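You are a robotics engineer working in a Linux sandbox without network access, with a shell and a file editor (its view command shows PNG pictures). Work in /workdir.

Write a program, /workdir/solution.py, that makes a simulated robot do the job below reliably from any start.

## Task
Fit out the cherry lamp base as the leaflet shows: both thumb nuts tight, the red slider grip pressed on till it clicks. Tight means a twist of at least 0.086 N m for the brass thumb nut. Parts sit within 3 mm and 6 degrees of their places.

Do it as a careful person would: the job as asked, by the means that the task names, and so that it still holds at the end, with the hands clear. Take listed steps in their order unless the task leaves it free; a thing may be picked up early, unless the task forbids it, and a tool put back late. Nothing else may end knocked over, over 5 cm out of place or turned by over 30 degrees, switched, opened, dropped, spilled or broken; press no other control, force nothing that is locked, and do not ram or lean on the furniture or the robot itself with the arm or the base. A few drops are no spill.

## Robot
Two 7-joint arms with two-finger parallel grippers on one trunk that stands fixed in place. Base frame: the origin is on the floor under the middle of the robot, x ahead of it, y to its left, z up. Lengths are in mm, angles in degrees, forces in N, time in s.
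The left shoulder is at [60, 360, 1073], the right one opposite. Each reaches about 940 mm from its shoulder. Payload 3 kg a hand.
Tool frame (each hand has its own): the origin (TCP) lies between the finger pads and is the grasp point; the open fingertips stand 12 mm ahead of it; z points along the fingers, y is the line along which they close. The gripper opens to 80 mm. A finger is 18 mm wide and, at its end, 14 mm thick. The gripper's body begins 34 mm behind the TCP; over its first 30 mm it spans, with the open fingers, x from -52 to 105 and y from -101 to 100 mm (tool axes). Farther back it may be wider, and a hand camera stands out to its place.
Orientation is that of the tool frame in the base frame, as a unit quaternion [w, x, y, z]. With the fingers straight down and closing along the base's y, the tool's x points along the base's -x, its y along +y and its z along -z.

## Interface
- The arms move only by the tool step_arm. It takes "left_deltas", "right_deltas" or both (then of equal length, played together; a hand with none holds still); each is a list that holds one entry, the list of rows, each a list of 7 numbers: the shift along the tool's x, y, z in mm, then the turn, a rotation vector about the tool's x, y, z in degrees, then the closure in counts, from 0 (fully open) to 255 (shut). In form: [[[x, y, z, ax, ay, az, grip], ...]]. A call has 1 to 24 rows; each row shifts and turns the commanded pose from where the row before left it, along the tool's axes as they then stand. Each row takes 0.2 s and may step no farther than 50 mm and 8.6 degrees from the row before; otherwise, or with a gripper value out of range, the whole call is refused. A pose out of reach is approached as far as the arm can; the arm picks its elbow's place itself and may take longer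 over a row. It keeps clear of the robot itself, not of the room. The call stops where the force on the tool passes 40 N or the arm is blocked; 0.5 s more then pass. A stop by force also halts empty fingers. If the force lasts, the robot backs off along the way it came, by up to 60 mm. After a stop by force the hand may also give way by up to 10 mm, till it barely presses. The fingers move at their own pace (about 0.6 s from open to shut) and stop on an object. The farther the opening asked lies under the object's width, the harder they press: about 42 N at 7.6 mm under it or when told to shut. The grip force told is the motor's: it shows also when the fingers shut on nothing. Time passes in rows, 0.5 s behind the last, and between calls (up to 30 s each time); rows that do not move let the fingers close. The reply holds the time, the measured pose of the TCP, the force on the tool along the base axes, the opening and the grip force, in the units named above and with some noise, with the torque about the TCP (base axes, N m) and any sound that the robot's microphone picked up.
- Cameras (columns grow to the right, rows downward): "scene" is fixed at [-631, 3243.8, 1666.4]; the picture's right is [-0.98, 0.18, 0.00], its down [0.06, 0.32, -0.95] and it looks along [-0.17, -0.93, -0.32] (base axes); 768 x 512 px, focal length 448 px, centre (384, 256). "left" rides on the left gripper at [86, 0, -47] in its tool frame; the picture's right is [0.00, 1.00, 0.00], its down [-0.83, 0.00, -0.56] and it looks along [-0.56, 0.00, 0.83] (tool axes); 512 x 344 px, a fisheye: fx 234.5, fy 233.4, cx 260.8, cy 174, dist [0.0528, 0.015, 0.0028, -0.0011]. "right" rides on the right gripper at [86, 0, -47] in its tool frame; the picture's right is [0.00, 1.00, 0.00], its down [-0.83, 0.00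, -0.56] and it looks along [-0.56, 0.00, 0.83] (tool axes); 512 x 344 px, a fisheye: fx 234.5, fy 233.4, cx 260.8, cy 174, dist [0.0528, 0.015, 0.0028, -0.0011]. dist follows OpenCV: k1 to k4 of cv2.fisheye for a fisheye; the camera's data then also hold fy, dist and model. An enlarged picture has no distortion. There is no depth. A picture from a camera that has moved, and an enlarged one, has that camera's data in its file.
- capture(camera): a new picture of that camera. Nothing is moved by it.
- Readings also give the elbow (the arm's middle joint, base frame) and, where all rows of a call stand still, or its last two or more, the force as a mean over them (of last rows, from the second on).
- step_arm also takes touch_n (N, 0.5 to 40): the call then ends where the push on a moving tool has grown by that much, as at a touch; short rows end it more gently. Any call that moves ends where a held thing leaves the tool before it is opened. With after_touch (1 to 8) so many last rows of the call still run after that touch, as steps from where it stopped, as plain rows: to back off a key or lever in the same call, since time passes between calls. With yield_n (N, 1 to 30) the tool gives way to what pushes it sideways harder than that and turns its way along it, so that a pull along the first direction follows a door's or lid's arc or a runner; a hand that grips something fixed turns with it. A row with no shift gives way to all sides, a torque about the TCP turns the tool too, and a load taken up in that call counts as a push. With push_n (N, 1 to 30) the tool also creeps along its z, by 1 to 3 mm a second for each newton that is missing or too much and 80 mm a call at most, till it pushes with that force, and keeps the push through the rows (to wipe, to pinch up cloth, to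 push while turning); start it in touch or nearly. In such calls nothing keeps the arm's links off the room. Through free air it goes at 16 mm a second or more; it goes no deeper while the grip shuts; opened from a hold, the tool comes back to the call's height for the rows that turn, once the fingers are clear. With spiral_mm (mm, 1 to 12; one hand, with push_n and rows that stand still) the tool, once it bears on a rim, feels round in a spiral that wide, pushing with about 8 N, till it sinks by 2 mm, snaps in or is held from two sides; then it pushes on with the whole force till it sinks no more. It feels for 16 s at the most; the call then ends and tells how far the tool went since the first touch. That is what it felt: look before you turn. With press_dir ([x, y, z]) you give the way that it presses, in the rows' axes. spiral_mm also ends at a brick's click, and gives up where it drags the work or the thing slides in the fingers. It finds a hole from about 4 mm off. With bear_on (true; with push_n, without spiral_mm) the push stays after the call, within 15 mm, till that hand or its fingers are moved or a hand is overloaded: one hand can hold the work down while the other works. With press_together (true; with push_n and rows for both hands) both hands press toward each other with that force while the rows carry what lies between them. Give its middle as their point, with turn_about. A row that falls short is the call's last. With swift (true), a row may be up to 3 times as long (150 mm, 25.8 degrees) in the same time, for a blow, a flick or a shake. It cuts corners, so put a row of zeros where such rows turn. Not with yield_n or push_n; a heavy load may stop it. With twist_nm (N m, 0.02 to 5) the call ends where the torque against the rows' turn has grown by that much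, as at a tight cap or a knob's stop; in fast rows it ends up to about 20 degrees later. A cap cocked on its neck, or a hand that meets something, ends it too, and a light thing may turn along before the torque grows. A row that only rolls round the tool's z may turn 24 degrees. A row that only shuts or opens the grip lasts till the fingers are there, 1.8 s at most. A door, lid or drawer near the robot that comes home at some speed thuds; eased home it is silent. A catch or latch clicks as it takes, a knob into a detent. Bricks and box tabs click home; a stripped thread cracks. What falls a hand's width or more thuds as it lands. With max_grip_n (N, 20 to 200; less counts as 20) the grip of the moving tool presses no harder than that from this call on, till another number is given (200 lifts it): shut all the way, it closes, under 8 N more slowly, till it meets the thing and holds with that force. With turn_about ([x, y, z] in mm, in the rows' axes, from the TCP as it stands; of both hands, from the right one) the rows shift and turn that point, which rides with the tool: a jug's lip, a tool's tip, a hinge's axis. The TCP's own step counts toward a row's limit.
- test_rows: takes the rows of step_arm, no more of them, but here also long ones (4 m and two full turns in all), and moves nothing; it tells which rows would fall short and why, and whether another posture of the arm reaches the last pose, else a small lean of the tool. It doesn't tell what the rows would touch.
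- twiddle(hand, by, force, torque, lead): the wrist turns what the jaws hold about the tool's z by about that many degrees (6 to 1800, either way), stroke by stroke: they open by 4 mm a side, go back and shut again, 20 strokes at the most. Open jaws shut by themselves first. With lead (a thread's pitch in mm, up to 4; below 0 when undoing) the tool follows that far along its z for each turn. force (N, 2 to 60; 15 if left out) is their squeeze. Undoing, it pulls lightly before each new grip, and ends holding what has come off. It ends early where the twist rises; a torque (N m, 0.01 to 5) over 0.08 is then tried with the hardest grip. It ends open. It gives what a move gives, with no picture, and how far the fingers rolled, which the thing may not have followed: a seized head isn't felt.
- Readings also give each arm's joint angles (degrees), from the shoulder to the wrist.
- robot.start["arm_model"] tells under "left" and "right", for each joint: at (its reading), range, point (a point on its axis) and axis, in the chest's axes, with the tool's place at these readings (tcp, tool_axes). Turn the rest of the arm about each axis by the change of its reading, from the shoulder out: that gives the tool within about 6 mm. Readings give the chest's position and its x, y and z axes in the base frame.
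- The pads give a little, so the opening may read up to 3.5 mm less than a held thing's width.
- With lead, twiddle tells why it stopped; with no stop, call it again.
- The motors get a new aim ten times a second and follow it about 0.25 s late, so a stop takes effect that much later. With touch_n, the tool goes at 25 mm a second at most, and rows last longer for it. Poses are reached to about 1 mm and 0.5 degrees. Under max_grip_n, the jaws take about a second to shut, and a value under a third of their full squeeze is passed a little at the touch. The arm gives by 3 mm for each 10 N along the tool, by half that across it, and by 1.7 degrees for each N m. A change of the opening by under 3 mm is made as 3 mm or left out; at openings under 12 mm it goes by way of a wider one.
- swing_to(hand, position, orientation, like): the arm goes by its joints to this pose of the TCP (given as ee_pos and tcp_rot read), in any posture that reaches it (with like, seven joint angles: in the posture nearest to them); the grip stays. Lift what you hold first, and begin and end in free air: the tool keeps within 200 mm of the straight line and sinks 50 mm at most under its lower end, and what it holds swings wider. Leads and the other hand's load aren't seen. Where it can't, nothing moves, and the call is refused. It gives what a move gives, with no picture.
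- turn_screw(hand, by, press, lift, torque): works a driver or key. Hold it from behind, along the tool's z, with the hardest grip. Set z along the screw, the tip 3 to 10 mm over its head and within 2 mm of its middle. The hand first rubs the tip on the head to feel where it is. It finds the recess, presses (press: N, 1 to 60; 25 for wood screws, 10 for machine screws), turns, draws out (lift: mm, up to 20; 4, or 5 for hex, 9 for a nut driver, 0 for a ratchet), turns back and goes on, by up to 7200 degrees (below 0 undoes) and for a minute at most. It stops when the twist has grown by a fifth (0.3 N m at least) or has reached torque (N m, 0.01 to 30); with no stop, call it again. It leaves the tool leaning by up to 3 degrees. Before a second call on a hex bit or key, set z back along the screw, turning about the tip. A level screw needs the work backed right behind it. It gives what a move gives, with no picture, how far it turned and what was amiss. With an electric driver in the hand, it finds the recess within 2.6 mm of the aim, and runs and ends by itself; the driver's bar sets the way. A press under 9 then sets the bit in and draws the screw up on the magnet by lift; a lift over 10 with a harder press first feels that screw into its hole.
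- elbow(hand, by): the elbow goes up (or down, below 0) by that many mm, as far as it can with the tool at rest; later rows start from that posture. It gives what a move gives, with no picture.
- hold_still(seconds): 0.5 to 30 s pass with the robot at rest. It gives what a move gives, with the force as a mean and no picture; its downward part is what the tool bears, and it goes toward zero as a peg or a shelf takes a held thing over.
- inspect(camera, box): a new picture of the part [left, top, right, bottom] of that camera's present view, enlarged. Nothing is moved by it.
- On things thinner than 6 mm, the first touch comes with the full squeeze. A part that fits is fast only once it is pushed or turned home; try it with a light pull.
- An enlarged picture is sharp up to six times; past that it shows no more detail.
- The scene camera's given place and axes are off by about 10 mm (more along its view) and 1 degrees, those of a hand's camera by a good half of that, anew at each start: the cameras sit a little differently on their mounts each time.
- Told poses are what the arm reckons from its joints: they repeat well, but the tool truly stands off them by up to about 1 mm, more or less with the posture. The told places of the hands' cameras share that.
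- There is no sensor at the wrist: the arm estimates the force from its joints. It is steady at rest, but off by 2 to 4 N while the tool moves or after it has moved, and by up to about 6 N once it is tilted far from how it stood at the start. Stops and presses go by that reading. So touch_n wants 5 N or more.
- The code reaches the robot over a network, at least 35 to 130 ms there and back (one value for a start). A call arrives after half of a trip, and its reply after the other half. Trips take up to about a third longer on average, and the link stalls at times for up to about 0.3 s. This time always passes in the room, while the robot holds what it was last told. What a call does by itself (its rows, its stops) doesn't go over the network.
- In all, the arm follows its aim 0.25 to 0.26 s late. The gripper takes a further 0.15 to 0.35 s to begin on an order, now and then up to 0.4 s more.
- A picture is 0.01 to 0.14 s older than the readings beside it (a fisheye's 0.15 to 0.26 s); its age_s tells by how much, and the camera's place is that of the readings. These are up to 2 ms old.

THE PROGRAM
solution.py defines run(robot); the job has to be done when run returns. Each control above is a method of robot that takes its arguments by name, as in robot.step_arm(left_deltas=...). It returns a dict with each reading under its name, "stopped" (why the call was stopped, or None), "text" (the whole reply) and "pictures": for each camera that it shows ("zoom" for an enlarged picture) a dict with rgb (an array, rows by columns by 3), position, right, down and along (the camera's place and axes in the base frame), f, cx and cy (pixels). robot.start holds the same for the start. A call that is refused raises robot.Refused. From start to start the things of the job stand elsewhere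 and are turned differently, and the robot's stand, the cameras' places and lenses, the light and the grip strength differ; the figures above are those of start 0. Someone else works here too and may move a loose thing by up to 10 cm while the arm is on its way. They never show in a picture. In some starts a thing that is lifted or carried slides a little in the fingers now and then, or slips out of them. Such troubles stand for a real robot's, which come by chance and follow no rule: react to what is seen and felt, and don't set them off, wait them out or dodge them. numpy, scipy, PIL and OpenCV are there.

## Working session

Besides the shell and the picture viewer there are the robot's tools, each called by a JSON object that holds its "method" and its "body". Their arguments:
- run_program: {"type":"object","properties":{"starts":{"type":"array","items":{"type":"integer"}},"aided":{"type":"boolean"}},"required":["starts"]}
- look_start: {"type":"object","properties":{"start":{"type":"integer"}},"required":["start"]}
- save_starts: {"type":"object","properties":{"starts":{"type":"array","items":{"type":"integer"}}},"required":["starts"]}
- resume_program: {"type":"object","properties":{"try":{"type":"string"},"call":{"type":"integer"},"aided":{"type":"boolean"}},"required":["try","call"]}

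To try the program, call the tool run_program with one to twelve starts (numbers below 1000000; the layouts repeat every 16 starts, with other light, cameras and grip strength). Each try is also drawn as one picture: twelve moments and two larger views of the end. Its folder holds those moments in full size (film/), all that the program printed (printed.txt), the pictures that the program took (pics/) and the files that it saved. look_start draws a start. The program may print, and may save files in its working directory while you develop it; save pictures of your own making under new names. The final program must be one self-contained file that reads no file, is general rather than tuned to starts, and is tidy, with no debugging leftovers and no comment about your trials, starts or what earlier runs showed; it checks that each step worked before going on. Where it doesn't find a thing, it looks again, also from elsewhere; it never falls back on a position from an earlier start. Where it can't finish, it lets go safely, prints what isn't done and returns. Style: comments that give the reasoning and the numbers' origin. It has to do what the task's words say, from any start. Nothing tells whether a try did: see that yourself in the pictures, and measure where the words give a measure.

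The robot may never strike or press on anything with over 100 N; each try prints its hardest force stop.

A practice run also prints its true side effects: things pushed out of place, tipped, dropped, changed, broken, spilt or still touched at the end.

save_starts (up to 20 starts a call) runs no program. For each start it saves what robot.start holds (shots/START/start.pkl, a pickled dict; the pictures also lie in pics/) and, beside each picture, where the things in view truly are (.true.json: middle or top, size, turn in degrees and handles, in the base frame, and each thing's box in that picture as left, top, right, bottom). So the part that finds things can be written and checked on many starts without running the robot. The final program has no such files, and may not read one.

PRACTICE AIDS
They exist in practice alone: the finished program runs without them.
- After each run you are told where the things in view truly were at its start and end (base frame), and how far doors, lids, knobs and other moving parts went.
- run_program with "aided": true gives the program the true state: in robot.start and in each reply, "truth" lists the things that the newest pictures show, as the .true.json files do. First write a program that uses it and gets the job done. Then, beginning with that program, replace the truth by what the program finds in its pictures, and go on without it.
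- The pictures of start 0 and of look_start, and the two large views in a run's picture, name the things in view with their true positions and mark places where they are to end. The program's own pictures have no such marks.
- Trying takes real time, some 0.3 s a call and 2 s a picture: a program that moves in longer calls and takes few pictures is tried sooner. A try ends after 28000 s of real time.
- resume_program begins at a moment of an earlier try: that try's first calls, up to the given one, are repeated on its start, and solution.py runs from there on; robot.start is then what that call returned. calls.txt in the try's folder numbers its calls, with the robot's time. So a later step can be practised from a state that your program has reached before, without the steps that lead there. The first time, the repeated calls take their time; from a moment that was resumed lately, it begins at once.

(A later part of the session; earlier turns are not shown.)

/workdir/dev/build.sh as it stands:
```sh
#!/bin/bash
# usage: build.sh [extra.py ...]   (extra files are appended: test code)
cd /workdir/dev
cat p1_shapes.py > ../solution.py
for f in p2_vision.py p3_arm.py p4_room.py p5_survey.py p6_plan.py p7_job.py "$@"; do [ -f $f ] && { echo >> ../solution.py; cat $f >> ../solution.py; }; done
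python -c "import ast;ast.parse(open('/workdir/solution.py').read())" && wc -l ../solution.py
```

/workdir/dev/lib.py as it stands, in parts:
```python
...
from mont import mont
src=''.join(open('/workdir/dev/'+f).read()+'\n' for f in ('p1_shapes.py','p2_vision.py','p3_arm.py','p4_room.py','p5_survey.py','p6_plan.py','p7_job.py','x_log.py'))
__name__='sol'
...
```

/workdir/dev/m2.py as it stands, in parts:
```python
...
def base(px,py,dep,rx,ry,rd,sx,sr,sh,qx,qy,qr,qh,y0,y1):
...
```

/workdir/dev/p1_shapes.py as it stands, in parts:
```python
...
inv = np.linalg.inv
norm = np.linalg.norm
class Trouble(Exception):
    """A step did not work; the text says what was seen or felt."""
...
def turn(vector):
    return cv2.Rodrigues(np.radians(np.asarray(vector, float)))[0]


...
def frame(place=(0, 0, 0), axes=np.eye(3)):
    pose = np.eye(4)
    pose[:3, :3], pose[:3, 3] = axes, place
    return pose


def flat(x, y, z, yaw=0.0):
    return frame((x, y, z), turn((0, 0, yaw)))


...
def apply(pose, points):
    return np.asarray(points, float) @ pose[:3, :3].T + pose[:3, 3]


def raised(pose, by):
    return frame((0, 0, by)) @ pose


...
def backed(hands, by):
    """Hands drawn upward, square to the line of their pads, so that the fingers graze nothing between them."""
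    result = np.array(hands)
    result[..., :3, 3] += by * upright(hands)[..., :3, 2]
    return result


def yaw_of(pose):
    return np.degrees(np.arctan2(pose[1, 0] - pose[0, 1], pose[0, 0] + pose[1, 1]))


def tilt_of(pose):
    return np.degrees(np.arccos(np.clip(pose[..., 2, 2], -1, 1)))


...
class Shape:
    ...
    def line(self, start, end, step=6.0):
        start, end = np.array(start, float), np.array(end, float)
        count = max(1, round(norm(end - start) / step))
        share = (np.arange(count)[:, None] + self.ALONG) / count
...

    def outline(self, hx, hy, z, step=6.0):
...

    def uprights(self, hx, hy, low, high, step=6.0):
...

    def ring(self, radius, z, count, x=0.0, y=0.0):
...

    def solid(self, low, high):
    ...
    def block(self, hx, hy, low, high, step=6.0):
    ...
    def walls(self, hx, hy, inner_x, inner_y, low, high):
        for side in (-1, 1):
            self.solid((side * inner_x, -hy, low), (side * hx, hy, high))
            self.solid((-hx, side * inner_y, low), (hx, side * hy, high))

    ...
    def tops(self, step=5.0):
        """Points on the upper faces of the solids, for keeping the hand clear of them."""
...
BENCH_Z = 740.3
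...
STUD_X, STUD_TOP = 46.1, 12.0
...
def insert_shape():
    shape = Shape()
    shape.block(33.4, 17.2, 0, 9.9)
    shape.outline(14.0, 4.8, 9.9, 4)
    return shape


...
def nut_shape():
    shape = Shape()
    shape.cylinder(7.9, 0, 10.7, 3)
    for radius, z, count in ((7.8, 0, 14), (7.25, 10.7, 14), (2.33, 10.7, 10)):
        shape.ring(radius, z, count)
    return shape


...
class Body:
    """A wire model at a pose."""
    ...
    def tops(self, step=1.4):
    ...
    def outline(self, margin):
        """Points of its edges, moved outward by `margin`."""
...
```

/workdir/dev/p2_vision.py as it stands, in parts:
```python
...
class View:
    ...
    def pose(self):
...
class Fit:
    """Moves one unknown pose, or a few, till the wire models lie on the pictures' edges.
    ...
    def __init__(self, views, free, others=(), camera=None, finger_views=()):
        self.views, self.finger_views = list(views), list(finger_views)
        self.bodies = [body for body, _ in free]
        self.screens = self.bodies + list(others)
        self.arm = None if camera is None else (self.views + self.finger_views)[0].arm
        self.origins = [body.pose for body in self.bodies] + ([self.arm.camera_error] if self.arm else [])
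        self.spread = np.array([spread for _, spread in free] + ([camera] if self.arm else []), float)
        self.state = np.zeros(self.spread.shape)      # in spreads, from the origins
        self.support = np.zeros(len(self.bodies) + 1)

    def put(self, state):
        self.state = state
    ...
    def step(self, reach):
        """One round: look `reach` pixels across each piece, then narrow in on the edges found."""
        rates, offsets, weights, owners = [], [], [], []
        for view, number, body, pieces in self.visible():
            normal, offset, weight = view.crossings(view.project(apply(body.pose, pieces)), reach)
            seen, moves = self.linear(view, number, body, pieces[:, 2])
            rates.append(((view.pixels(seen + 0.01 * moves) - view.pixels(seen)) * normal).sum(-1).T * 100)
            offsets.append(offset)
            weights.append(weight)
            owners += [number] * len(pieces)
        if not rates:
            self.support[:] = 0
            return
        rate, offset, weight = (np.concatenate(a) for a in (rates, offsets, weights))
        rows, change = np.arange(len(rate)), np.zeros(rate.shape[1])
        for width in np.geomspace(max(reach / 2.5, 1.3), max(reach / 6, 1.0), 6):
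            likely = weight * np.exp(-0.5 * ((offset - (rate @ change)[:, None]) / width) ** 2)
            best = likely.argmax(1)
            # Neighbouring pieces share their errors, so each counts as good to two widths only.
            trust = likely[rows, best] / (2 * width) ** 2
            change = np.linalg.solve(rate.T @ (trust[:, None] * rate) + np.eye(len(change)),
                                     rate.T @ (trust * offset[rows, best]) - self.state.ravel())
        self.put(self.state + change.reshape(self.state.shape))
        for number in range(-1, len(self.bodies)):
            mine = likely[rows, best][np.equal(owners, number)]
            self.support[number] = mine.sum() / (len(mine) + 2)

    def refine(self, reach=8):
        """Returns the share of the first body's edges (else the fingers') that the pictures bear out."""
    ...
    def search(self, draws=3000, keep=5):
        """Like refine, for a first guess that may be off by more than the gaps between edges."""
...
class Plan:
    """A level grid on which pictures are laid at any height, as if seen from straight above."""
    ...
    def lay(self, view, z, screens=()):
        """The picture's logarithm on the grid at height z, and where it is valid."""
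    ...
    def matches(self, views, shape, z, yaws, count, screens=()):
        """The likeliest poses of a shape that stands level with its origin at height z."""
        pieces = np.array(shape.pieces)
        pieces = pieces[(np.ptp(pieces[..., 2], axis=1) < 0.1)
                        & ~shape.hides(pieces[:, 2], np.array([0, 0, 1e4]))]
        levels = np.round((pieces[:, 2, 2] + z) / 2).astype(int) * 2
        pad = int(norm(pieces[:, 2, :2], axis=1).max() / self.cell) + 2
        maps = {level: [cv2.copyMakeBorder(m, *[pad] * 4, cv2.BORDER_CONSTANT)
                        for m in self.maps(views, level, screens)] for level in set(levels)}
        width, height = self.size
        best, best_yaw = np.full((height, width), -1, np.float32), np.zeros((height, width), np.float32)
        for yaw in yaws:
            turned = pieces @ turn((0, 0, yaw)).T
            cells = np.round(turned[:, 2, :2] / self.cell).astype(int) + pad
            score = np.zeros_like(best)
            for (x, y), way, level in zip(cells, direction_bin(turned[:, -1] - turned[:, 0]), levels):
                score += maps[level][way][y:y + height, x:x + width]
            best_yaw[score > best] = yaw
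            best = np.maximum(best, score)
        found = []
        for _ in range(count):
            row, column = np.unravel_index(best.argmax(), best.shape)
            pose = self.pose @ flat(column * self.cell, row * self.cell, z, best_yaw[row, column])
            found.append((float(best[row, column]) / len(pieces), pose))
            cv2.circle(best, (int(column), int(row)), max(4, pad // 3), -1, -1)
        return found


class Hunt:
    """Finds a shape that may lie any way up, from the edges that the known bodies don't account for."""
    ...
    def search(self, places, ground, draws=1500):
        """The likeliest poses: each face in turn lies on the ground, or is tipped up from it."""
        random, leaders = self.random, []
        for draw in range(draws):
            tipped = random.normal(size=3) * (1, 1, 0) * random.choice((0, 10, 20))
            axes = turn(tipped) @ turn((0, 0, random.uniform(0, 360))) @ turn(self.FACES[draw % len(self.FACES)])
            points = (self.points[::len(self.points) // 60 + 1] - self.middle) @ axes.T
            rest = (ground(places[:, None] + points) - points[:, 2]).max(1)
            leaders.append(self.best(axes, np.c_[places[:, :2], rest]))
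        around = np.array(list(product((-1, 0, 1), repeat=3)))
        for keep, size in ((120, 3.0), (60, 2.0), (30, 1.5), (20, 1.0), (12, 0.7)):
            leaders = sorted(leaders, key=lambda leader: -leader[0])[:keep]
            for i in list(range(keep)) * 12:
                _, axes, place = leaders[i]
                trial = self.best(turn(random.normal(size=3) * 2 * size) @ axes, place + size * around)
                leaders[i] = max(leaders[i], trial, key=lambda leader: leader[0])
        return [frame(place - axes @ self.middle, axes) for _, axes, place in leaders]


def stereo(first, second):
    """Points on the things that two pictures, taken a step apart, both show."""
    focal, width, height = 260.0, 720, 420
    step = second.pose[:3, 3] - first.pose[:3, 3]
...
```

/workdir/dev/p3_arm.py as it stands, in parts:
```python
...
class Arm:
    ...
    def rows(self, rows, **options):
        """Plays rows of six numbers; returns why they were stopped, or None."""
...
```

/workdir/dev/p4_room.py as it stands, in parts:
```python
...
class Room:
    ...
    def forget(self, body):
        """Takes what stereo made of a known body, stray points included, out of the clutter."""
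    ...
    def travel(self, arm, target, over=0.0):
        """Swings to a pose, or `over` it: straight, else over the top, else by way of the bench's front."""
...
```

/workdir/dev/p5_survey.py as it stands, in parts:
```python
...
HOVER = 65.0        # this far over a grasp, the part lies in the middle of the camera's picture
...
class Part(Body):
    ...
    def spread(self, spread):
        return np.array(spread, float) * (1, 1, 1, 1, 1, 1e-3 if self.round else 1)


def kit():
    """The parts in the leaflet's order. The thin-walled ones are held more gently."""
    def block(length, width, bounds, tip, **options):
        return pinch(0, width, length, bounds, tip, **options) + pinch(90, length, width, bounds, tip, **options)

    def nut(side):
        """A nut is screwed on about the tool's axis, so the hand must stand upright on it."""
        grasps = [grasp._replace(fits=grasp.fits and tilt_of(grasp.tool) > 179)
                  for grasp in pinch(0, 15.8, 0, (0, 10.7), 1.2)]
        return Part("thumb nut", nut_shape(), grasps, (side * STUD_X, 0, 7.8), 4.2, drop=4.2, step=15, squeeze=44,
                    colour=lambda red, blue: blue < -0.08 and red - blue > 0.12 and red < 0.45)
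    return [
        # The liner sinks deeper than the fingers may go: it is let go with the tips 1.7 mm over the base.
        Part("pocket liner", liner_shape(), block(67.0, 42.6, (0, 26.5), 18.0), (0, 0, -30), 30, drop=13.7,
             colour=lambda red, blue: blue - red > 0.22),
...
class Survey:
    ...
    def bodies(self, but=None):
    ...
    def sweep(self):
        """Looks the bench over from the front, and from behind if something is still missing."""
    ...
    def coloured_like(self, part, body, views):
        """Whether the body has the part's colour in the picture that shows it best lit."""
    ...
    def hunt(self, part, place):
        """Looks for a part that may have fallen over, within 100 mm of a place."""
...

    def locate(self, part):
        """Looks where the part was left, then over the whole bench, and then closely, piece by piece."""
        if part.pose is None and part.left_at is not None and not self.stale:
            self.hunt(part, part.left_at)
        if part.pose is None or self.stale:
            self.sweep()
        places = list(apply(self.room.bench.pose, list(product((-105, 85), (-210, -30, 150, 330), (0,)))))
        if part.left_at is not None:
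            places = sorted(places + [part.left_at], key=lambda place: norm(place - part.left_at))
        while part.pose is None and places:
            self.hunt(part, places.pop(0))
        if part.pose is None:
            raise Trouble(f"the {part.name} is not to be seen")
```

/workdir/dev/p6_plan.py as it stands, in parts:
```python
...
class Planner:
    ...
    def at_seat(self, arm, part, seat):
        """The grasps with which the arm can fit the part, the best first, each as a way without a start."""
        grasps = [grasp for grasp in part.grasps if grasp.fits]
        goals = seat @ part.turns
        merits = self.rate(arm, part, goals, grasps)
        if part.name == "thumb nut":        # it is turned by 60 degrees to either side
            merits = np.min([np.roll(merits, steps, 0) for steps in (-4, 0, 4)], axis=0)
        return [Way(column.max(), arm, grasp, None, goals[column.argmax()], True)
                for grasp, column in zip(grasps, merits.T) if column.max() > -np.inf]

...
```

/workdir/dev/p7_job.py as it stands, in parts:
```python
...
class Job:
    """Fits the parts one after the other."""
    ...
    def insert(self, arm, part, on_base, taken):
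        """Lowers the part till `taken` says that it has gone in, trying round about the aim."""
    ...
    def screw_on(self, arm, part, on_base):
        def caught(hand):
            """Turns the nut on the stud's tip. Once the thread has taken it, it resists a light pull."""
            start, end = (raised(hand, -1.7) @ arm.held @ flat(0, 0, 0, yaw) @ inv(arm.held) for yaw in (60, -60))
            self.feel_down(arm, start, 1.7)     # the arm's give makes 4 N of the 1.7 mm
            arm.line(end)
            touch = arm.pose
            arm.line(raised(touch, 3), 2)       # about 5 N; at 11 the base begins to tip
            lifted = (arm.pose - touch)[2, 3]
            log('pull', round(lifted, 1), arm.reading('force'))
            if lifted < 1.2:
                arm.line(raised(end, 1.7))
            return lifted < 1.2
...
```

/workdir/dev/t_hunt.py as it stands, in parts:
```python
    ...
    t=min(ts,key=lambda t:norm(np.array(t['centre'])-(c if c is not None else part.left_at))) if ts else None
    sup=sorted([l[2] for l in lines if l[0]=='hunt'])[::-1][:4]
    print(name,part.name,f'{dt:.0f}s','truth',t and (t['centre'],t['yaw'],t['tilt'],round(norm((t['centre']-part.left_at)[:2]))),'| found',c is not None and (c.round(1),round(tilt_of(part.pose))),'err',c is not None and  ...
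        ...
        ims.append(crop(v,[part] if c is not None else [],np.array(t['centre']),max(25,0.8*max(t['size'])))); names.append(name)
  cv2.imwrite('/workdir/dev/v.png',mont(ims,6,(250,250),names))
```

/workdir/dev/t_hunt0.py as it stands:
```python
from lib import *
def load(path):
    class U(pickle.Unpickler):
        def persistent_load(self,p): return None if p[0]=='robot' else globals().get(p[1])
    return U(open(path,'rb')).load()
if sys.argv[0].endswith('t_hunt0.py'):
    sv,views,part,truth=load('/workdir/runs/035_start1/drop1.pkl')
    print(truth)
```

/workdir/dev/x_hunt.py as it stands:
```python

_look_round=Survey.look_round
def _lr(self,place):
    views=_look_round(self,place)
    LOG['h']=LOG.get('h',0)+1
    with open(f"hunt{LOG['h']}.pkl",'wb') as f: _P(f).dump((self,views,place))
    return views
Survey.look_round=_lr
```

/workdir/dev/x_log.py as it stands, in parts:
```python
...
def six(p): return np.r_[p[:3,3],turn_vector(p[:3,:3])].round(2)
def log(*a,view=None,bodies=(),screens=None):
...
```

View /workdir/dev/v1.png

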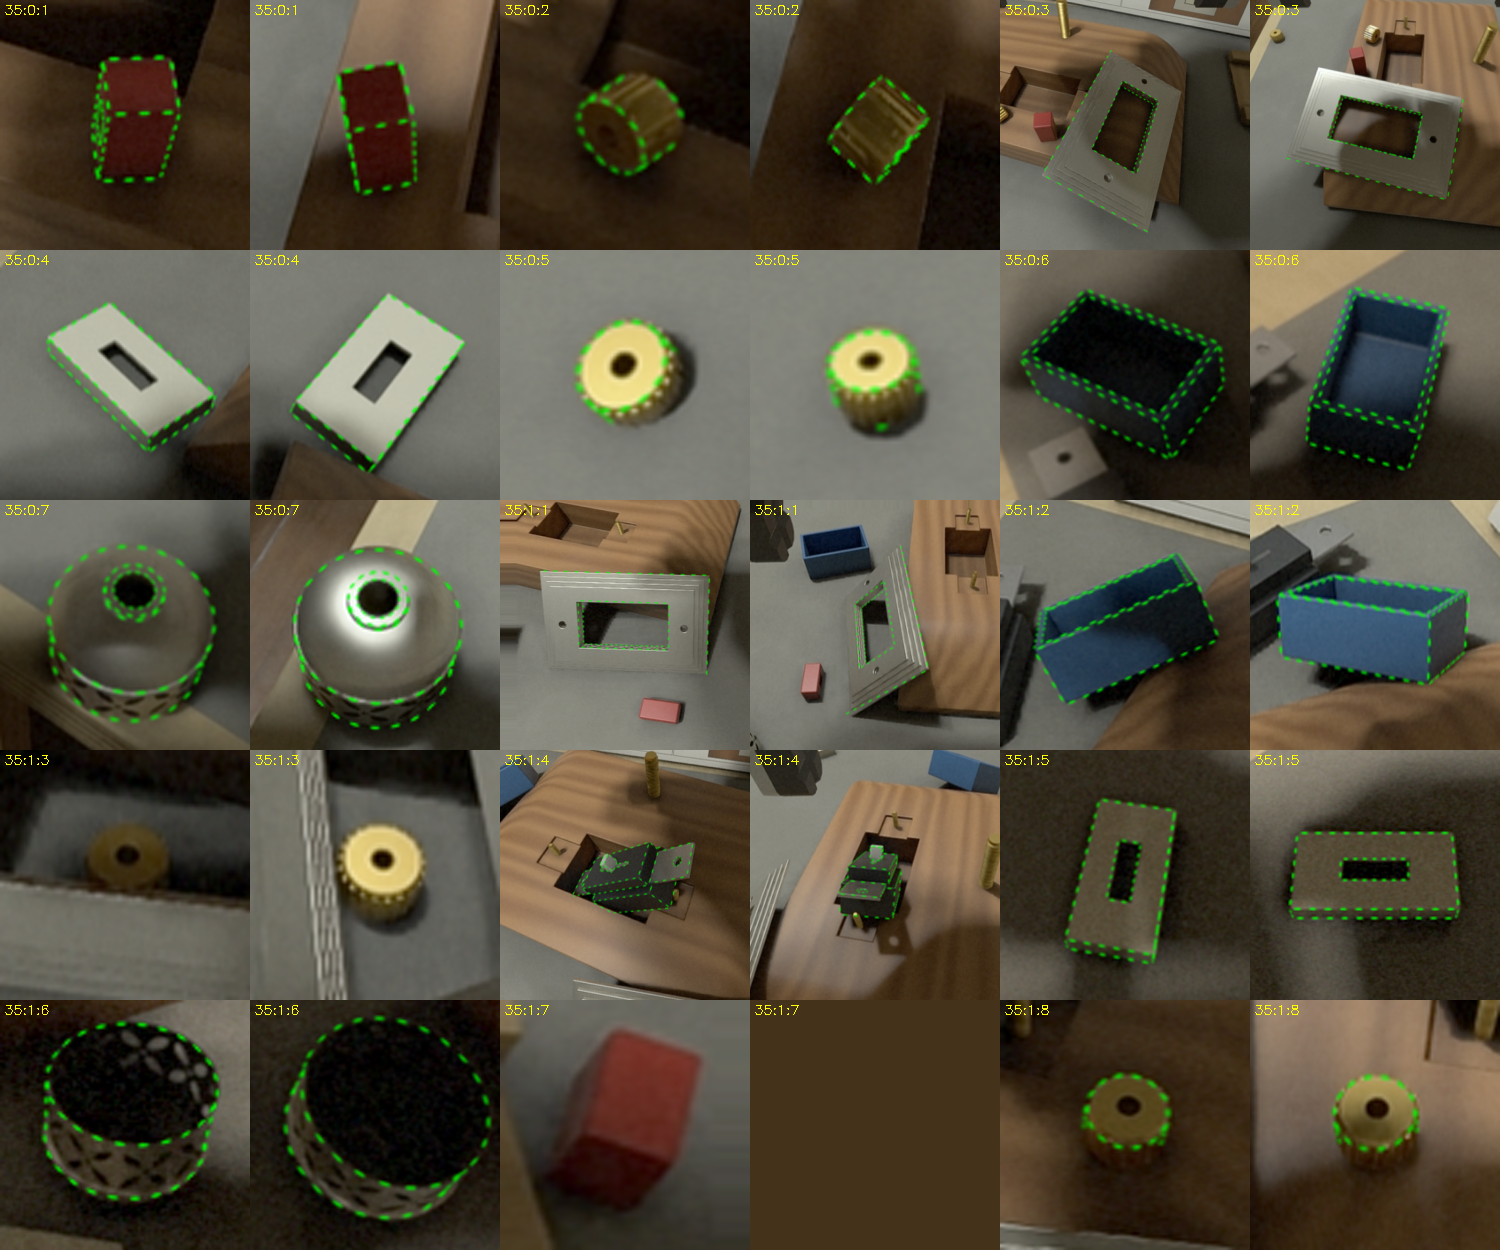

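View /workdir/dev/v2.png

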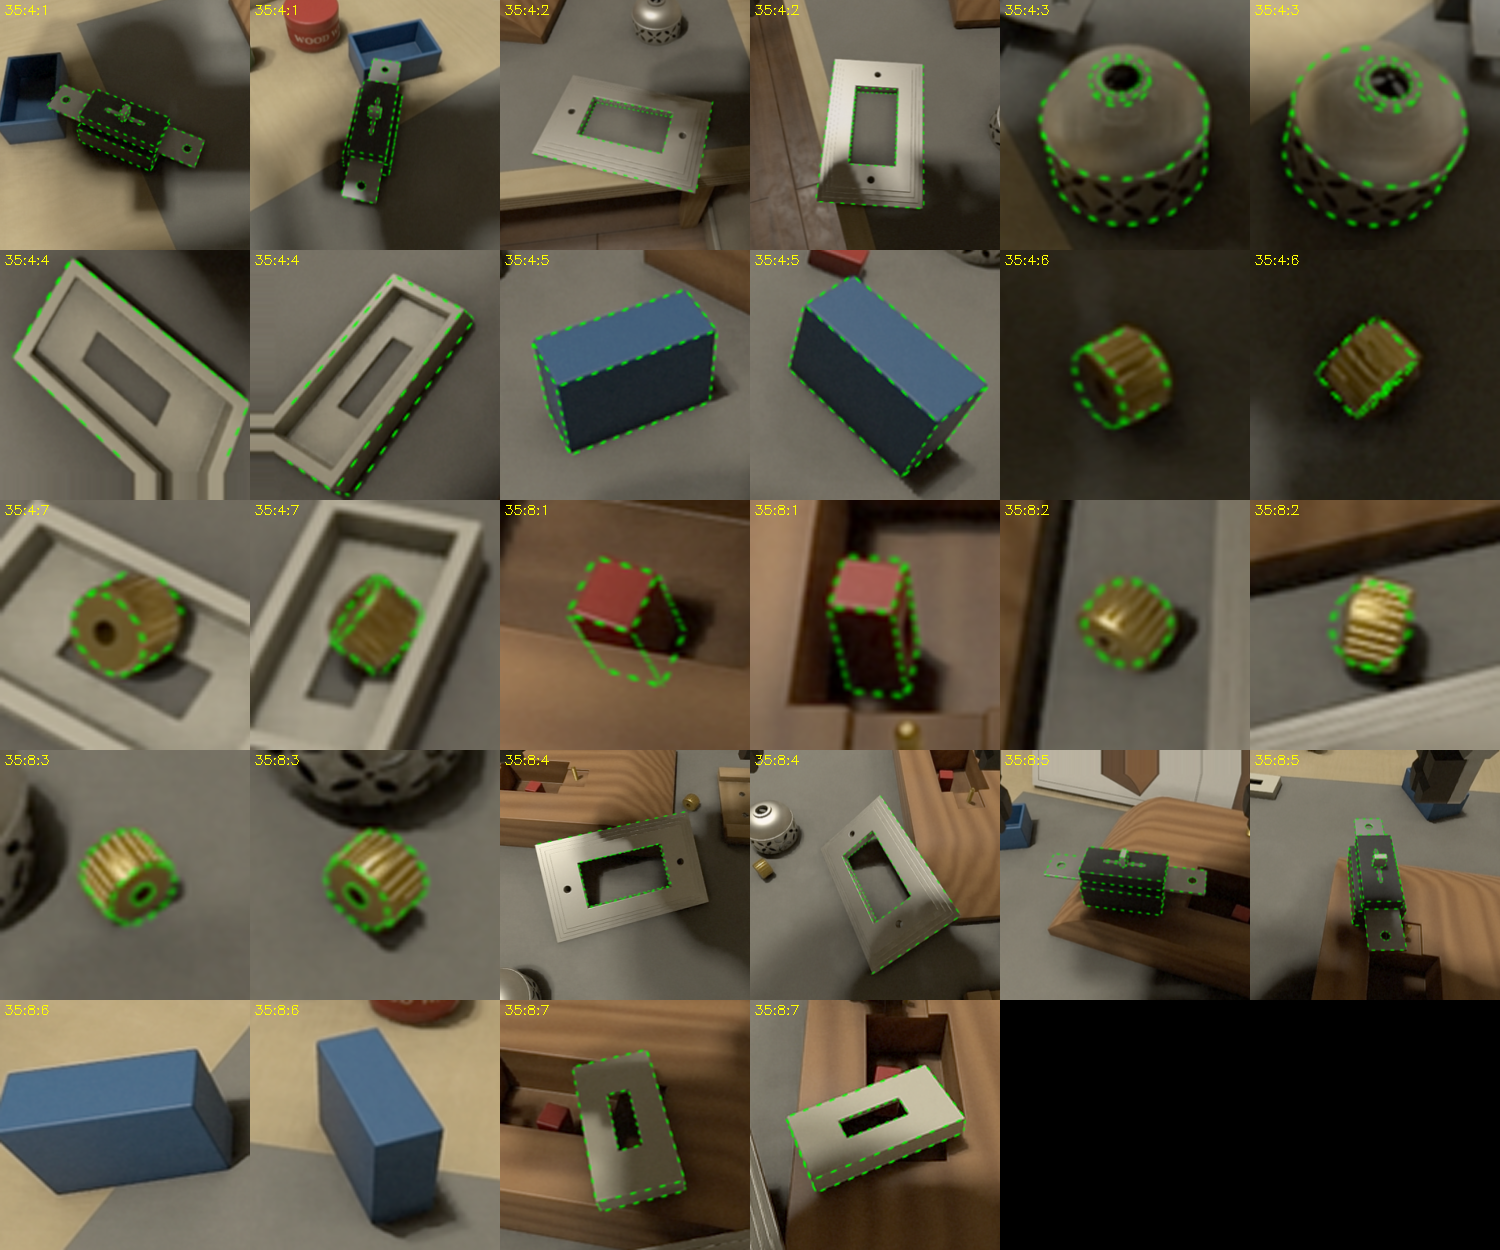

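```bash
cd /workdir/dev; cat > t5.py <<'E'
from t_hunt import *
sv,views,part,truth=load('/workdir/runs/035_start4/drop7.pkl')
t=[t for t in truth if 'insert' in t['name']][0]; print(t)
b=Body(insert_shape(),flat(614,-176,750.2,t['yaw'])@frame(axes=turn((180,0,0))))
print(Fit(views,[(b,(3,3,.2,.1,.1,3))]).search(),six(b.pose))
ims=[]
for z in (9.9,1.6):
  for v in views:
    pl=Plan(flat(*b.pose[:2,3],BENCH_Z,yaw_of(b.pose@frame(axes=turn((180,0,0))))),(-40,40),(-24,24),0.2)
    im,ok=pl.lay(v,z); im=np.exp(im)-12; im=(255*(im/im.max()).clip(0)**0.7).astype(np.uint8)[...,::-1].copy()
    for x in (-30,-14,14,30): cv2.line(im,(int((x+40)*5),100),(int((x+40)*5),140),(0,255,0))
    for y in (-14,-4.8,4.8,14): cv2.line(im,(180,int((y+24)*5)),(220,int((y+24)*5)),(0,255,0))
    ims.append(im)
cv2.imwrite('v.png',np.vstack([np.hstack(ims[:4]),np.hstack(ims[4:])]))
E
python t5.py
```

```text
{'name': 'dimmer insert', 'centre': [609.0, -175.0, 745.0], 'size': [67.0, 35.0, 10.0], 'yaw': 74.0, 'tilt': 180, 'foot_top_z': [740.0, 750.0]}
0.677675214445771 [ 609.12 -175.5   750.44  143.75  108.33    0.  ]
```

View /workdir/dev/v.png

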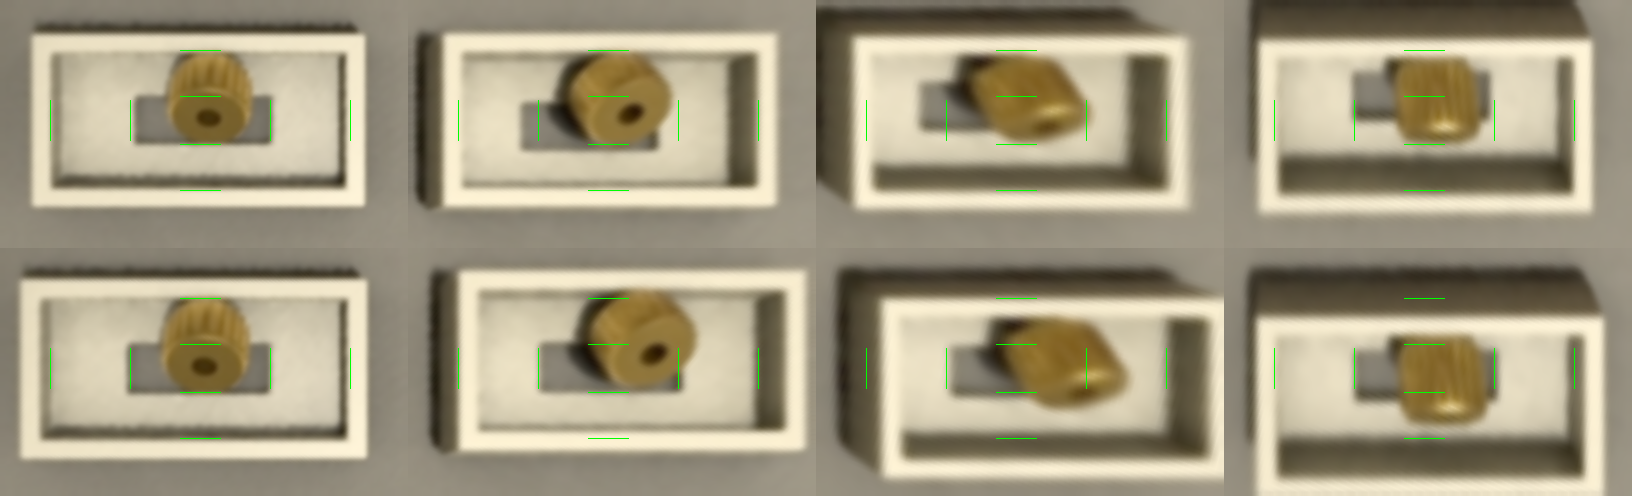

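```bash
cd /workdir/dev; cat > sub.py <<'E'
def sub(f,a,b,c=1):
    s=open(f).read(); assert a in s,(f,a); open(f,'w').write(s.replace(a,b,c))
def between(f,a,b,new):
    s=open(f).read(); i=s.index(a); j=s.index(b,i+1) if b else len(s); open(f,'w').write(s[:i]+new+s[j:])
E
python - <<'E'
from sub import *
sub('p1_shapes.py','''    shape.block(33.4, 17.2, 0, 9.9)
    shape.outline(14.0, 4.8, 9.9, 4)
''','''    for hx, hy, z in ((33.4, 17.2, 0), (33.4, 17.2, 9.9), (29.3, 13.3, 0)):     # it is hollow underneath
        shape.outline(hx, hy, z)
    shape.uprights(33.4, 17.2, 0, 9.9)
    for z in (8.8, 9.9):
        shape.outline(14.0, 4.8, z, 4)
    shape.walls(33.4, 17.2, 29.3, 13.3, 0, 9.9)
    shape.solid((-33.4, -17.2, 8.8), (33.4, 17.2, 9.9))
''')
sub('p1_shapes.py','''    for side in (-1, 1):
        shape.ring(2.84, 7.5, 10, side * STUD_X)
''','''    for side, z in product((-1, 1), (0, 7.5)):
        shape.ring(2.84, z, 10, side * STUD_X)
''')
sub('p1_shapes.py',"((7.8, 0, 14), (7.25, 10.7, 14), (2.33, 10.7, 10))","((7.8, 0, 14), (2.33, 0, 10), (7.25, 10.7, 14), (2.33, 10.7, 10))")
sub('p2_vision.py',"""            self.support[number] = mine.sum() / (len(mine) + 2)
""","""            self.support[number] = mine.sum() / (len(mine) + 2)
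            self.evidence[number] = (mine - 0.25).sum()
""")
sub('p2_vision.py',"""        self.support = np.zeros(len(self.bodies) + 1)
""","""        self.support = np.zeros(len(self.bodies) + 1)
        self.evidence = np.zeros(len(self.bodies) + 1)      # pieces borne out beyond chance
""")
between('p5_survey.py','        found = []\n        for pose in Hunt','    def locate','''        hunt = Hunt(views, part.shape, known)

        def judge(pose):
            body = Body(part.shape, pose)
            fit = Fit(views, [(body, (3, 3, 3, 8, 8, 8))], known)
            sound = fit.refine(8) > 0.35 and self.coloured_like(part, body, views)
            log('hunt', part.name, round(fit.support[0], 2), round(fit.evidence[0]), six(body.pose), round(tilt_of(body.pose)), sound)
            return sound * fit.evidence[0], body.pose
        evidence, pose = max(map(judge, hunt.search(places, ground)), key=lambda find: find[0])
        if evidence > 0:
            # Most parts have the same outline in several positions: their smaller features decide.
            part.pose = max(map(judge, hunt.turned_over(pose)), key=lambda find: find[0])[1]
            self.room.forget(part)
        for view in views: log('hunted', part.name, view=view, bodies=[part] if evidence > 0 else [], screens=self.bodies())

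''')
sub('p2_vision.py','''        return [frame(place - axes @ self.middle, axes) for _, axes, place in leaders]
''','''        return [frame(place - axes @ self.middle, axes) for _, axes, place in leaders]

    def turned_over(self, pose):
        """The pose, and those in which the shape is turned over on the spot."""
        return [pose @ frame(self.middle, turn(face)) @ frame(-self.middle) for face in set(self.FACES)]
''')
E
sed -i "s/sup=sorted(\[l\[2\] for l in lines if l\[0\]=='hunt'\])\[::-1\]\[:4\]/sup=[(float(l[2]),l[3],l[5]) for l in sorted([l for l in lines if l[0]=='hunt'][-6:],key=lambda l:-l[3])[:3]]/; s#cv2.imwrite('/workdir/dev/v.png'#cv2.imwrite('/workdir/dev/v%s.png'%__import__('os').environ.get('V','')#" t_hunt.py
cat > hunt2.sh <<'E'
#!/bin/bash
(V=1 OMP_NUM_THREADS=1 python t_hunt.py $1 > h1.txt 2>&1) & V=2 OMP_NUM_THREADS=1 python t_hunt.py $2 > h2.txt 2>&1; wait; cat h1.txt h2.txt | sed 's/array//g'
E
chmod +x hunt2.sh; ./hunt2.sh "35:0: 35:1:" "35:4: 35:8:"
```

```text
35:0:1 slider grip 31s truth ([675.0, -207.0, 799.0], -163.0, 90, 26) | found (([ 675.9, -208.4,  799.4]), 91) err 1.7 [(0.58, 70, 91), (0.58, 57, 89), (0.51, 53, 91)]
35:0:2 thumb nut 29s truth ([684.0, -162.0, 794.0], -122.0, 90, 63) | found (([ 684.6, -162.7,  794.1]), 90) err 0.9 [(0.6, 57, 90), (0.6, 51, 88), (0.35, 16, 14)]
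35:0:3 switch plate 43s truth ([694.0, -267.0, 791.0], -13.0, 18, 33) | found (([ 694.7, -268.3,  791. ]), 18) err 1.5 [(0.6, 396, 18), (0.66, 181, 162), (0.2, -20, 93)]
35:0:4 dimmer insert 30s truth ([700.0, -3.0, 745.0], -112.0, 0, 82) | found (([701.3,  -3.6, 745.4]), 1) err 1.4 [(0.82, 153, 1), (0.51, 98, 179), (0.33, 28, 92)]
35:0:5 thumb nut 28s truth ([584.0, -144.0, 745.0], -23.0, 180, 80) | found (([ 584.3, -145.1,  745.7]), 2) err 1.3 [(0.67, 65, 2), (0.65, 49, 179), (0.4, 24, 84)]
35:0:6 pocket liner 28s truth ([783.0, 28.0, 753.0], 33.0, 0, 78) | found (([783.8,  26.8, 753.7]), 0) err 1.6 [(0.48, 81, 0), (0.41, 38, 179), (0.24, -2, 93)]
35:0:7 pierced dome 32s truth ([536.0, -43.0, 758.0], 5.0, 0, 20) | found (([537.2, -43.8, 759.4]), 1) err 2.0 [(0.47, 67, 1), (0.32, 13, 178), (0.26, 2, 90)]
35:1:1 switch plate 46s truth ([671.0, -235.0, 770.0], 94.0, 44, 67) | found (([ 671. , -234.9,  770.5]), 44) err 0.5 [(0.56, 309, 44), (0.65, 181, 137), (0.33, 32, 136)]
35:1:2 pocket liner 29s truth ([826.0, -23.0, 768.0], -49.0, 33, 29) | found (([826.2, -22.9, 768. ]), 34) err 0.2 [(0.66, 145, 34), (0.61, 82, 144), (0.26, 5, 57)]
35:1:3 thumb nut 31s truth ([669.0, -231.0, 745.0], -171.0, 0, 29) | found False err False [(0.47, 37, 99), (0.47, 36, 82), (0.46, 35, 97)]
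35:1:4 dimmer module 35s truth ([758.0, -178.0, 792.0], -85.0, 40, 50) | found (([ 758.1, -178.4,  792.1]), 40) err 0.4 [(0.61, 180, 40), (0.34, 25, 139), (0.29, 16, 87)]
35:1:5 dimmer insert 30s truth ([621.0, -4.0, 745.0], -43.0, 0, 10) | found (([621.1,  -3.6, 744.6]), 0) err 0.6 [(0.68, 126, 0), (0.45, 81, 180), (0.3, 18, 90)]
35:1:6 pierced dome 35s truth ([663.0, -61.0, 758.0], -164.0, 180, 74) | found (([662.8, -61.1, 757.7]), 179) err 0.3 [(0.62, 65, 179), (0.28, 10, 1), (0.27, 5, 87)]
35:1:7 slider grip 26s truth ([815.0, -451.0, 746.0], -128.0, 90, 231) | found False err False [(0.48, 49, 91), (0.48, 45, 89), (0.47, 44, 103)]
35:1:8 thumb nut 31s truth ([728.0, -240.0, 791.0], 163.0, 0, 10) | found (([ 728.3, -239.8,  791.5]), 175) err 0.6 [(0.62, 46, 175), (0.53, 43, 3), (0.33, 11, 93)]
35:4:1 dimmer module 39s truth ([767.0, 85.0, 762.0], 45.0, 6, 28) | found (([766.4,  85.6, 763.2]), 5) err 1.5 [(0.62, 209, 5), (0.4, 41, 175), (0.32, 34, 89)]
35:4:2 switch plate 43s truth ([559.0, -381.0, 744.0], 70.0, 0, 37) | found (([ 558.1, -381.8,  744.5]), 1) err 1.3 [(0.54, 323, 1), (0.69, 199, 175), (0.24, -8, 87)]
35:4:3 pierced dome 33s truth ([679.0, 56.0, 758.0], -174.0, 0, 70) | found (([678.5,  56.3, 760.1]), 2) err 2.1 [(0.45, 62, 2), (0.33, 14, 176), (0.26, 3, 90)]
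35:4:4 dimmer insert 30s truth ([612.0, -176.0, 745.0], 74.0, 180, 128) | found (([ 611.6, -176.5,  746.9]), 179) err 2.0 [(0.72, 176, 179), (0.65, 108, 0), (0.37, 40, 88)]
35:4:5 pocket liner 29s truth ([632.0, -70.0, 761.0], -39.0, 90, 80) | found (([632.5, -70.8, 761.9]), 89) err 1.3 [(0.78, 156, 89), (0.65, 143, 89), (0.28, 8, 172)]
35:4:6 thumb nut 29s truth ([627.0, 7.0, 748.0], 0.0, 90, 23) | found (([626. ,   8.7, 749.9]), 80) err 2.7 [(0.49, 40, 80), (0.46, 30, 103), (0.33, 12, 69)]
35:4:7 thumb nut 29s truth ([614.0, -174.0, 749.0], 168.0, 137, 90) | found (([ 613.8, -174.7,  750.7]), 44) err 1.9 [(0.58, 50, 44), (0.57, 43, 138), (0.36, 17, 44)]
35:8:1 slider grip 27s truth ([766.0, -202.0, 769.0], -100.0, 90, 38) | found (([ 767.2, -202.7,  769.5]), 84) err 1.5 [(0.59, 59, 84), (0.53, 57, 100), (0.47, 40, 87)]
35:8:2 thumb nut 30s truth ([788.0, -355.0, 748.0], 59.0, 90, 85) | found (([ 788.4, -355.1,  747.4]), 90) err 0.8 [(0.53, 45, 90), (0.51, 39, 90), (0.3, 9, 100)]
35:8:3 thumb nut 31s truth ([587.0, -270.0, 748.0], 132.0, 90, 59) | found (([ 586.9, -270.8,  747.3]), 83) err 1.1 [(0.57, 49, 83), (0.55, 43, 96), (0.35, 15, 18)]
35:8:4 switch plate 45s truth ([688.0, -298.0, 765.0], -70.0, 34, 12) | found (([ 688.4, -298.1,  764.7]), 33) err 0.5 [(0.6, 379, 33), (0.71, 207, 147), (0.27, 11, 125)]
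35:8:5 dimmer module 34s truth ([755.0, -118.0, 806.0], 99.0, 0, 47) | found (([ 755.4, -118.1,  805.7]), 0) err 0.5 [(0.76, 277, 0), (0.36, 30, 178), (0.29, 23, 93)]
35:8:6 pocket liner 31s truth ([791.0, 83.0, 761.0], 122.0, 90, 130) | found False err False [(0.33, 26, 110), (0.31, 20, 111), (0.3, 16, 110)]
35:8:7 dimmer insert 32s truth ([758.0, -239.0, 794.0], 22.0, 6, 16) | found (([ 757.6, -239.3,  794.5]), 6) err 0.7 [(0.84, 166, 6), (0.49, 96, 174), (0.3, 12, 89)]
```

```bash
cd /workdir/dev; python - <<'E'
from sub import *
sub('p6_plan.py','''        if part.name == "thumb nut":        # it is turned by 60 degrees to either side
            merits = np.min([np.roll(merits, steps, 0) for steps in (-4, 0, 4)], axis=0)''','''        if part.name == "thumb nut":        # the hand goes on to turn it by 120 degrees
            merits = np.min([np.roll(merits, steps, 0) for steps in (0, 4, 8)], axis=0)''')
sub('p7_job.py','''            start, end = (raised(hand, -1.7) @ arm.held @ flat(0, 0, 0, yaw) @ inv(arm.held) for yaw in (60, -60))
''','''            start = raised(hand, -1.7)
            end = start @ arm.held @ flat(0, 0, 0, -120) @ inv(arm.held)
''')
between('p5_survey.py','        hunt = Hunt(views','    def locate','''        hunt = Hunt(views, part.shape, known)

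        def judge(pose):
            body = Body(part.shape, pose)
            fit = Fit(views, [(body, (3, 3, 3, 8, 8, 8))], known)
            support = fit.refine(8) - 0.1 * part.missed(body.pose)
            sound = support > 0.4 and self.coloured_like(part, body, views)
            log('hunt', part.name, round(support, 2), round(fit.evidence[0]), six(body.pose), round(tilt_of(body.pose)), sound)
            return sound * fit.evidence[0], body.pose
        evidence, pose = max(map(judge, hunt.search(places, ground)), key=lambda find: find[0])
        if evidence > 0:
            # Most parts have the same outline in several positions: their smaller features decide.
            part.pose = part.settled(max(map(judge, hunt.turned_over(pose)), key=lambda find: find[0])[1], ground)
            self.room.forget(part)
        for view in views: log('hunted', part.name, view=view, bodies=[part] if evidence > 0 else [], screens=self.bodies())

''')
between('p5_survey.py','    def locate',None,'''    def locate(self, part):
        """Looks where the part was left, then over the whole bench, and then closely, piece by piece."""
        if self.stale:
            self.sweep()
        elif part.pose is None and part.left_at is None:
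            self.sweep()
        if part.pose is not None:
            return
        places = list(apply(self.room.bench.pose, list(product((-105, 85), (-210, -30, 150, 330), (0,)))))
        if part.left_at is not None:
            self.hunt(part, part.left_at)
            places.sort(key=lambda place: norm(place - part.left_at))
            if part.pose is None:
                self.sweep()
            if part.pose is not None and part.left_at is not None:      # a sweep can't tell which side is up
                places.insert(0, part.pose[:3, 3])
                part.pose = None
        while part.pose is None and places:
            self.hunt(part, places.pop(0))
        if part.pose is None:
            raise Trouble(f"the {part.name} is not to be seen")
''')
E
grep -n "left_at\|misses" p*.py
```

```text
p3_arm.py:134:            self.part.left_at = (self.pose @ self.held)[:3, 3]
p5_survey.py:58:        self.left_at = None     # where a hand last had it or touched it
p5_survey.py:59:        self.misses = []        # places where a closer look did not find it
p5_survey.py:261:                    score -= 0.15 * sum(norm(place - body.pose[:3, 3]) < 10 for place in part.misses)
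p5_survey.py:322:        elif part.pose is None and part.left_at is None:
p5_survey.py:327:        if part.left_at is not None:
p5_survey.py:328:            self.hunt(part, part.left_at)
p5_survey.py:329:            places.sort(key=lambda place: norm(place - part.left_at))
p5_survey.py:332:            if part.pose is not None and part.left_at is not None:      # a sweep can't tell which side is up
p7_job.py:161:                part.misses.append(part.pose[:3, 3])
p7_job.py:170:        part.pose, part.left_at = None, pose[:3, 3]
p7_job.py:322:        part.left_at = apply(self.base.pose, part.seat[:3, 3])
```

```bash
cd /workdir/dev; python - <<'E'
from sub import *
between('p5_survey.py','    def locate',None,'''    def locate(self, part):
        """Looks where the part was left, then over the whole bench, and then closely, piece by piece."""
        if part.pose is None and part.left_at is not None and not self.stale:
            self.hunt(part, part.left_at)
        if part.pose is not None and not self.stale:
            return
        self.sweep()
        places = list(apply(self.room.bench.pose, list(product((-105, 85), (-210, -30, 150, 330), (0,)))))
        if part.left_at is not None:        # it may have fallen over, and a sweep does not tell which side is up
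            likely = part.left_at if part.pose is None else part.pose[:3, 3]
            places = sorted(places + [likely], key=lambda place: norm(place - likely))
            part.pose = None
        while part.pose is None and places:
            self.hunt(part, places.pop(0))
        if part.pose is None:
            raise Trouble(f"the {part.name} is not to be seen")
''')
sub('p5_survey.py',"0.15 * sum(norm(place - body.pose[:3, 3]) < 10 for place in part.misses)","0.15 * part.missed(body.pose)")
sub('p5_survey.py',"key=lambda find: find[0])[1], ground)","key=lambda find: find[0])[1])")
sub('p5_survey.py','''1e-3 if self.round else 1)
''','''1e-3 if self.round else 1)

    def missed(self, pose):
        return sum(norm(place - pose[:3, 3]) < 10 for place in self.misses)

    def settled(self, pose):
        """A pose found in the pictures, freed of what can only be the fit's error."""
        middle = frame((0, 0, self.height / 2))
        if self.name == "thumb nut" and tilt_of(pose) > 90:     # its two ends are alike
            pose = pose @ middle @ frame(axes=turn((180, 0, 0))) @ inv(middle)
        if np.radians(tilt_of(pose)) * abs(self.shape.tops()[:, :2]).max() < 1.5:
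            pose = flat(*(pose @ middle)[:3, 3], yaw_of(pose)) @ inv(middle)
        elif self.round:        # turned so that its y axis, along which the fingers close, is level
            pose = pose @ flat(0, 0, 0, np.degrees(np.arctan2(pose[2, 1], pose[2, 0])))
        gap = Body(self.shape, pose).outline(0)[:, 2].min() - BENCH_Z
        return raised(pose, -gap) if gap < 3 else pose
''')
E
cat > x_slip.py <<'E'

# practice only: lets parts fall on the way
_carry=Job.carry
DROPS={}
def _dropping(self,arm,part,goal):
    rnd=DROPS.setdefault('r',np.random.default_rng(int(abs(self.base.pose[0,3]*1000))))
    if id(part) not in DROPS and rnd.random()<PDROP:
        DROPS[id(part)]=1
        a=arm.pose; b=backed(goal@inv(arm.held),HOVER); s=rnd.uniform(0.1,1)
        hand=frame((1-s)*a[:3,3]+s*b[:3,3],(a if s<0.5 else b)[:3,:3]); hand[2,3]=max(hand[2,3],BENCH_Z+rnd.uniform(110,165))
        self.room.travel(arm,hand)
        d=rnd.normal(size=2)*7
        arm.closure=0
        arm.rows([(d[0],d[1],0,0,0,0)]*4)
        arm.gripped=99
        raise Trouble('PRACTICE DROP '+part.name)
    DROPS[id(part)]=1
    return _carry(self,arm,part,goal)
Job.carry=_dropping
PDROP=0.7
E
./build.sh x_log.py x_hunt.py x_slip.py
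```

```text
2192 ../solution.py
```

{"method": "run_program", "body": {"starts": [0,1,4]}}

```text
start 0: the program ran to its end; ended at 1538 s after 731 calls; force stops 0; side effects: none; picture: runs/036_start0/film.png
truly, at the start (base frame, mm): cherry lamp base middle [742.0, -187.0, 785.0], turned -95.0 degrees; pocket liner middle [785.0, 135.0, 753.0], turned 161.0 degrees; dimmer module middle [673.0, 109.0, 760.0], turned 5.0 degrees; dimmer insert middle [632.0, 46.0, 745.0], turned 11.0 degrees; stepped switch plate middle [790.0, -407.0, 756.0], turned -2.0 degrees; pierced dome middle [568.0, -483.0, 758.0], turned -151.0 degrees; brass thumb nut middle [695.0, 16.0, 745.0], turned 157.0 degrees; brass thumb nut middle [543.0, -110.0, 745.0], turned -111.0 degrees; slider grip middle [609.0, -392.0, 746.0], turned -12.0 degrees
truly, at the end (base frame, mm): cherry lamp base middle [740.0, -188.0, 785.0], turned -95.0 degrees; dimmer insert middle [715.0, -187.0, 791.0], turned 85.0 degrees; stepped switch plate middle [715.0, -187.0, 790.0], turned -95.0 degrees; pierced dome middle [790.0, -192.0, 804.0], turned 4.0 degrees; brass thumb nut middle [710.0, -231.0, 799.0], turned -110.0 degrees; brass thumb nut middle [718.0, -140.0, 799.0], turned -84.0 degrees; slider grip middle [714.0, -186.0, 804.0], turned -95.0 degrees
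Setback: PRACTICE DROP pocket liner.
Setback: PRACTICE DROP dimmer module.
Setback: PRACTICE DROP dimmer insert.
Setback: the fingers closed to 0.0 mm on the dimmer insert, not to 34.4.
Setback: PRACTICE DROP switch plate.
Setback: PRACTICE DROP thumb nut.
Setback: PRACTICE DROP slider grip.
Setback: PRACTICE DROP pierced dome.
The lamp base is fitted out.

start 1: the program ran to its end; ended at 937 s after 495 calls; force stops 0; side effects: none; picture: runs/036_start1/film.png
truly, at the start (base frame, mm): cherry lamp base middle [785.0, -172.0, 785.0], turned -99.0 degrees; pocket liner middle [630.0, -115.0, 753.0], turned -169.0 degrees; dimmer module middle [790.0, 17.0, 760.0], turned -2.0 degrees; dimmer insert middle [632.0, 72.0, 745.0], turned -55.0 degrees; stepped switch plate middle [792.0, -412.0, 756.0], turned 0.0 degrees; pierced dome middle [561.0, -325.0, 758.0], turned -21.0 degrees; brass thumb nut middle [623.0, -442.0, 745.0], turned 168.0 degrees; brass thumb nut middle [696.0, -431.0, 745.0], turned 127.0 degrees; slider grip middle [642.0, -260.0, 746.0], turned 43.0 degrees; small buffing block middle [587.0, 200.0, 758.0], turned -84.0 degrees; dusting brush middle [662.0, 160.0, 775.0], turned -90.0 degrees; filler wax stick middle [652.0, 220.0, 771.0], turned -90.0 degrees; sealed polish flask middle [712.0, 215.0, 776.0], turned -90.0 degrees; sealed wax pot middle [787.0, 210.0, 757.0], turned -90.0 degrees
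truly, at the end (base frame, mm): 
Setback: PRACTICE DROP pocket liner.
Setback: PRACTICE DROP dimmer insert.
Setback: PRACTICE DROP switch plate.
Setback: PRACTICE DROP thumb nut.
Setback: no hand has the room and the reach to take the thumb nut.
Setback: no hand has the room and the reach to take the thumb nut.
Setback: no hand has the room and the reach to take the thumb nut.
Setback: no hand has the room and the reach to take the thumb nut.
Setback: no hand has the room and the reach to take the thumb nut.
Not done: thumb nut, slider grip, pierced dome.

start 4: the program ran to its end; ended at 448 s after 338 calls; force stops 0; side effects: none; picture: runs/036_start4/film.png
truly, at the start (base frame, mm): cherry lamp base middle [771.0, -186.0, 785.0], turned -103.0 degrees; pocket liner middle [824.0, 137.0, 753.0], turned -16.0 degrees; dimmer module middle [719.0, 8.0, 760.0], turned -6.0 degrees; dimmer insert middle [607.0, -73.0, 745.0], turned -116.0 degrees; stepped switch plate middle [792.0, -412.0, 756.0], turned 0.0 degrees; pierced dome middle [670.0, -417.0, 758.0], turned -154.0 degrees; brass thumb nut middle [575.0, -204.0, 745.0], turned 10.0 degrees; brass thumb nut middle [876.0, -423.0, 745.0], turned 148.0 degrees; slider grip middle [611.0, 12.0, 746.0], turned 75.0 degrees; small buffing block middle [587.0, 200.0, 758.0], turned -84.0 degrees; dusting brush middle [662.0, 160.0, 775.0], turned -90.0 degrees; filler wax stick middle [652.0, 220.0, 771.0], turned -90.0 degrees; sealed polish flask middle [712.0, 215.0, 776.0], turned -90.0 degrees; sealed wax pot middle [787.0, 210.0, 757.0], turned -90.0 degrees
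truly, at the end (base frame, mm): cherry lamp base middle [771.0, -186.0, 785.0], turned -103.0 degrees; pocket liner middle [746.0, -180.0, 769.0], turned -104.0 degrees; dimmer module middle [745.0, -179.0, 783.0], turned 77.0 degrees; dimmer insert middle [746.0, -179.0, 791.0], turned -103.0 degrees; stepped switch plate middle [746.0, -179.0, 790.0], turned 77.0 degrees; pierced dome middle [670.0, -417.0, 758.0], turned -154.0 degrees; brass thumb nut middle [685.0, -156.0, 745.0], turned 58.0 degrees; brass thumb nut middle [876.0, -423.0, 745.0], turned 148.0 degrees; slider grip middle [611.0, 12.0, 746.0], turned 75.0 degrees
Setback: PRACTICE DROP pocket liner.
Setback: PRACTICE DROP thumb nut.
Setback: no hand has the room and the reach to take the thumb nut.
Setback: no hand has the room and the reach to take the thumb nut.
Setback: no hand has the room and the reach to take the thumb nut.
Setback: no hand has the room and the reach to take the thumb nut.
Setback: no hand has the room and the reach to take the thumb nut.
Not done: thumb nut, thumb nut, slider grip, pierced dome.
```

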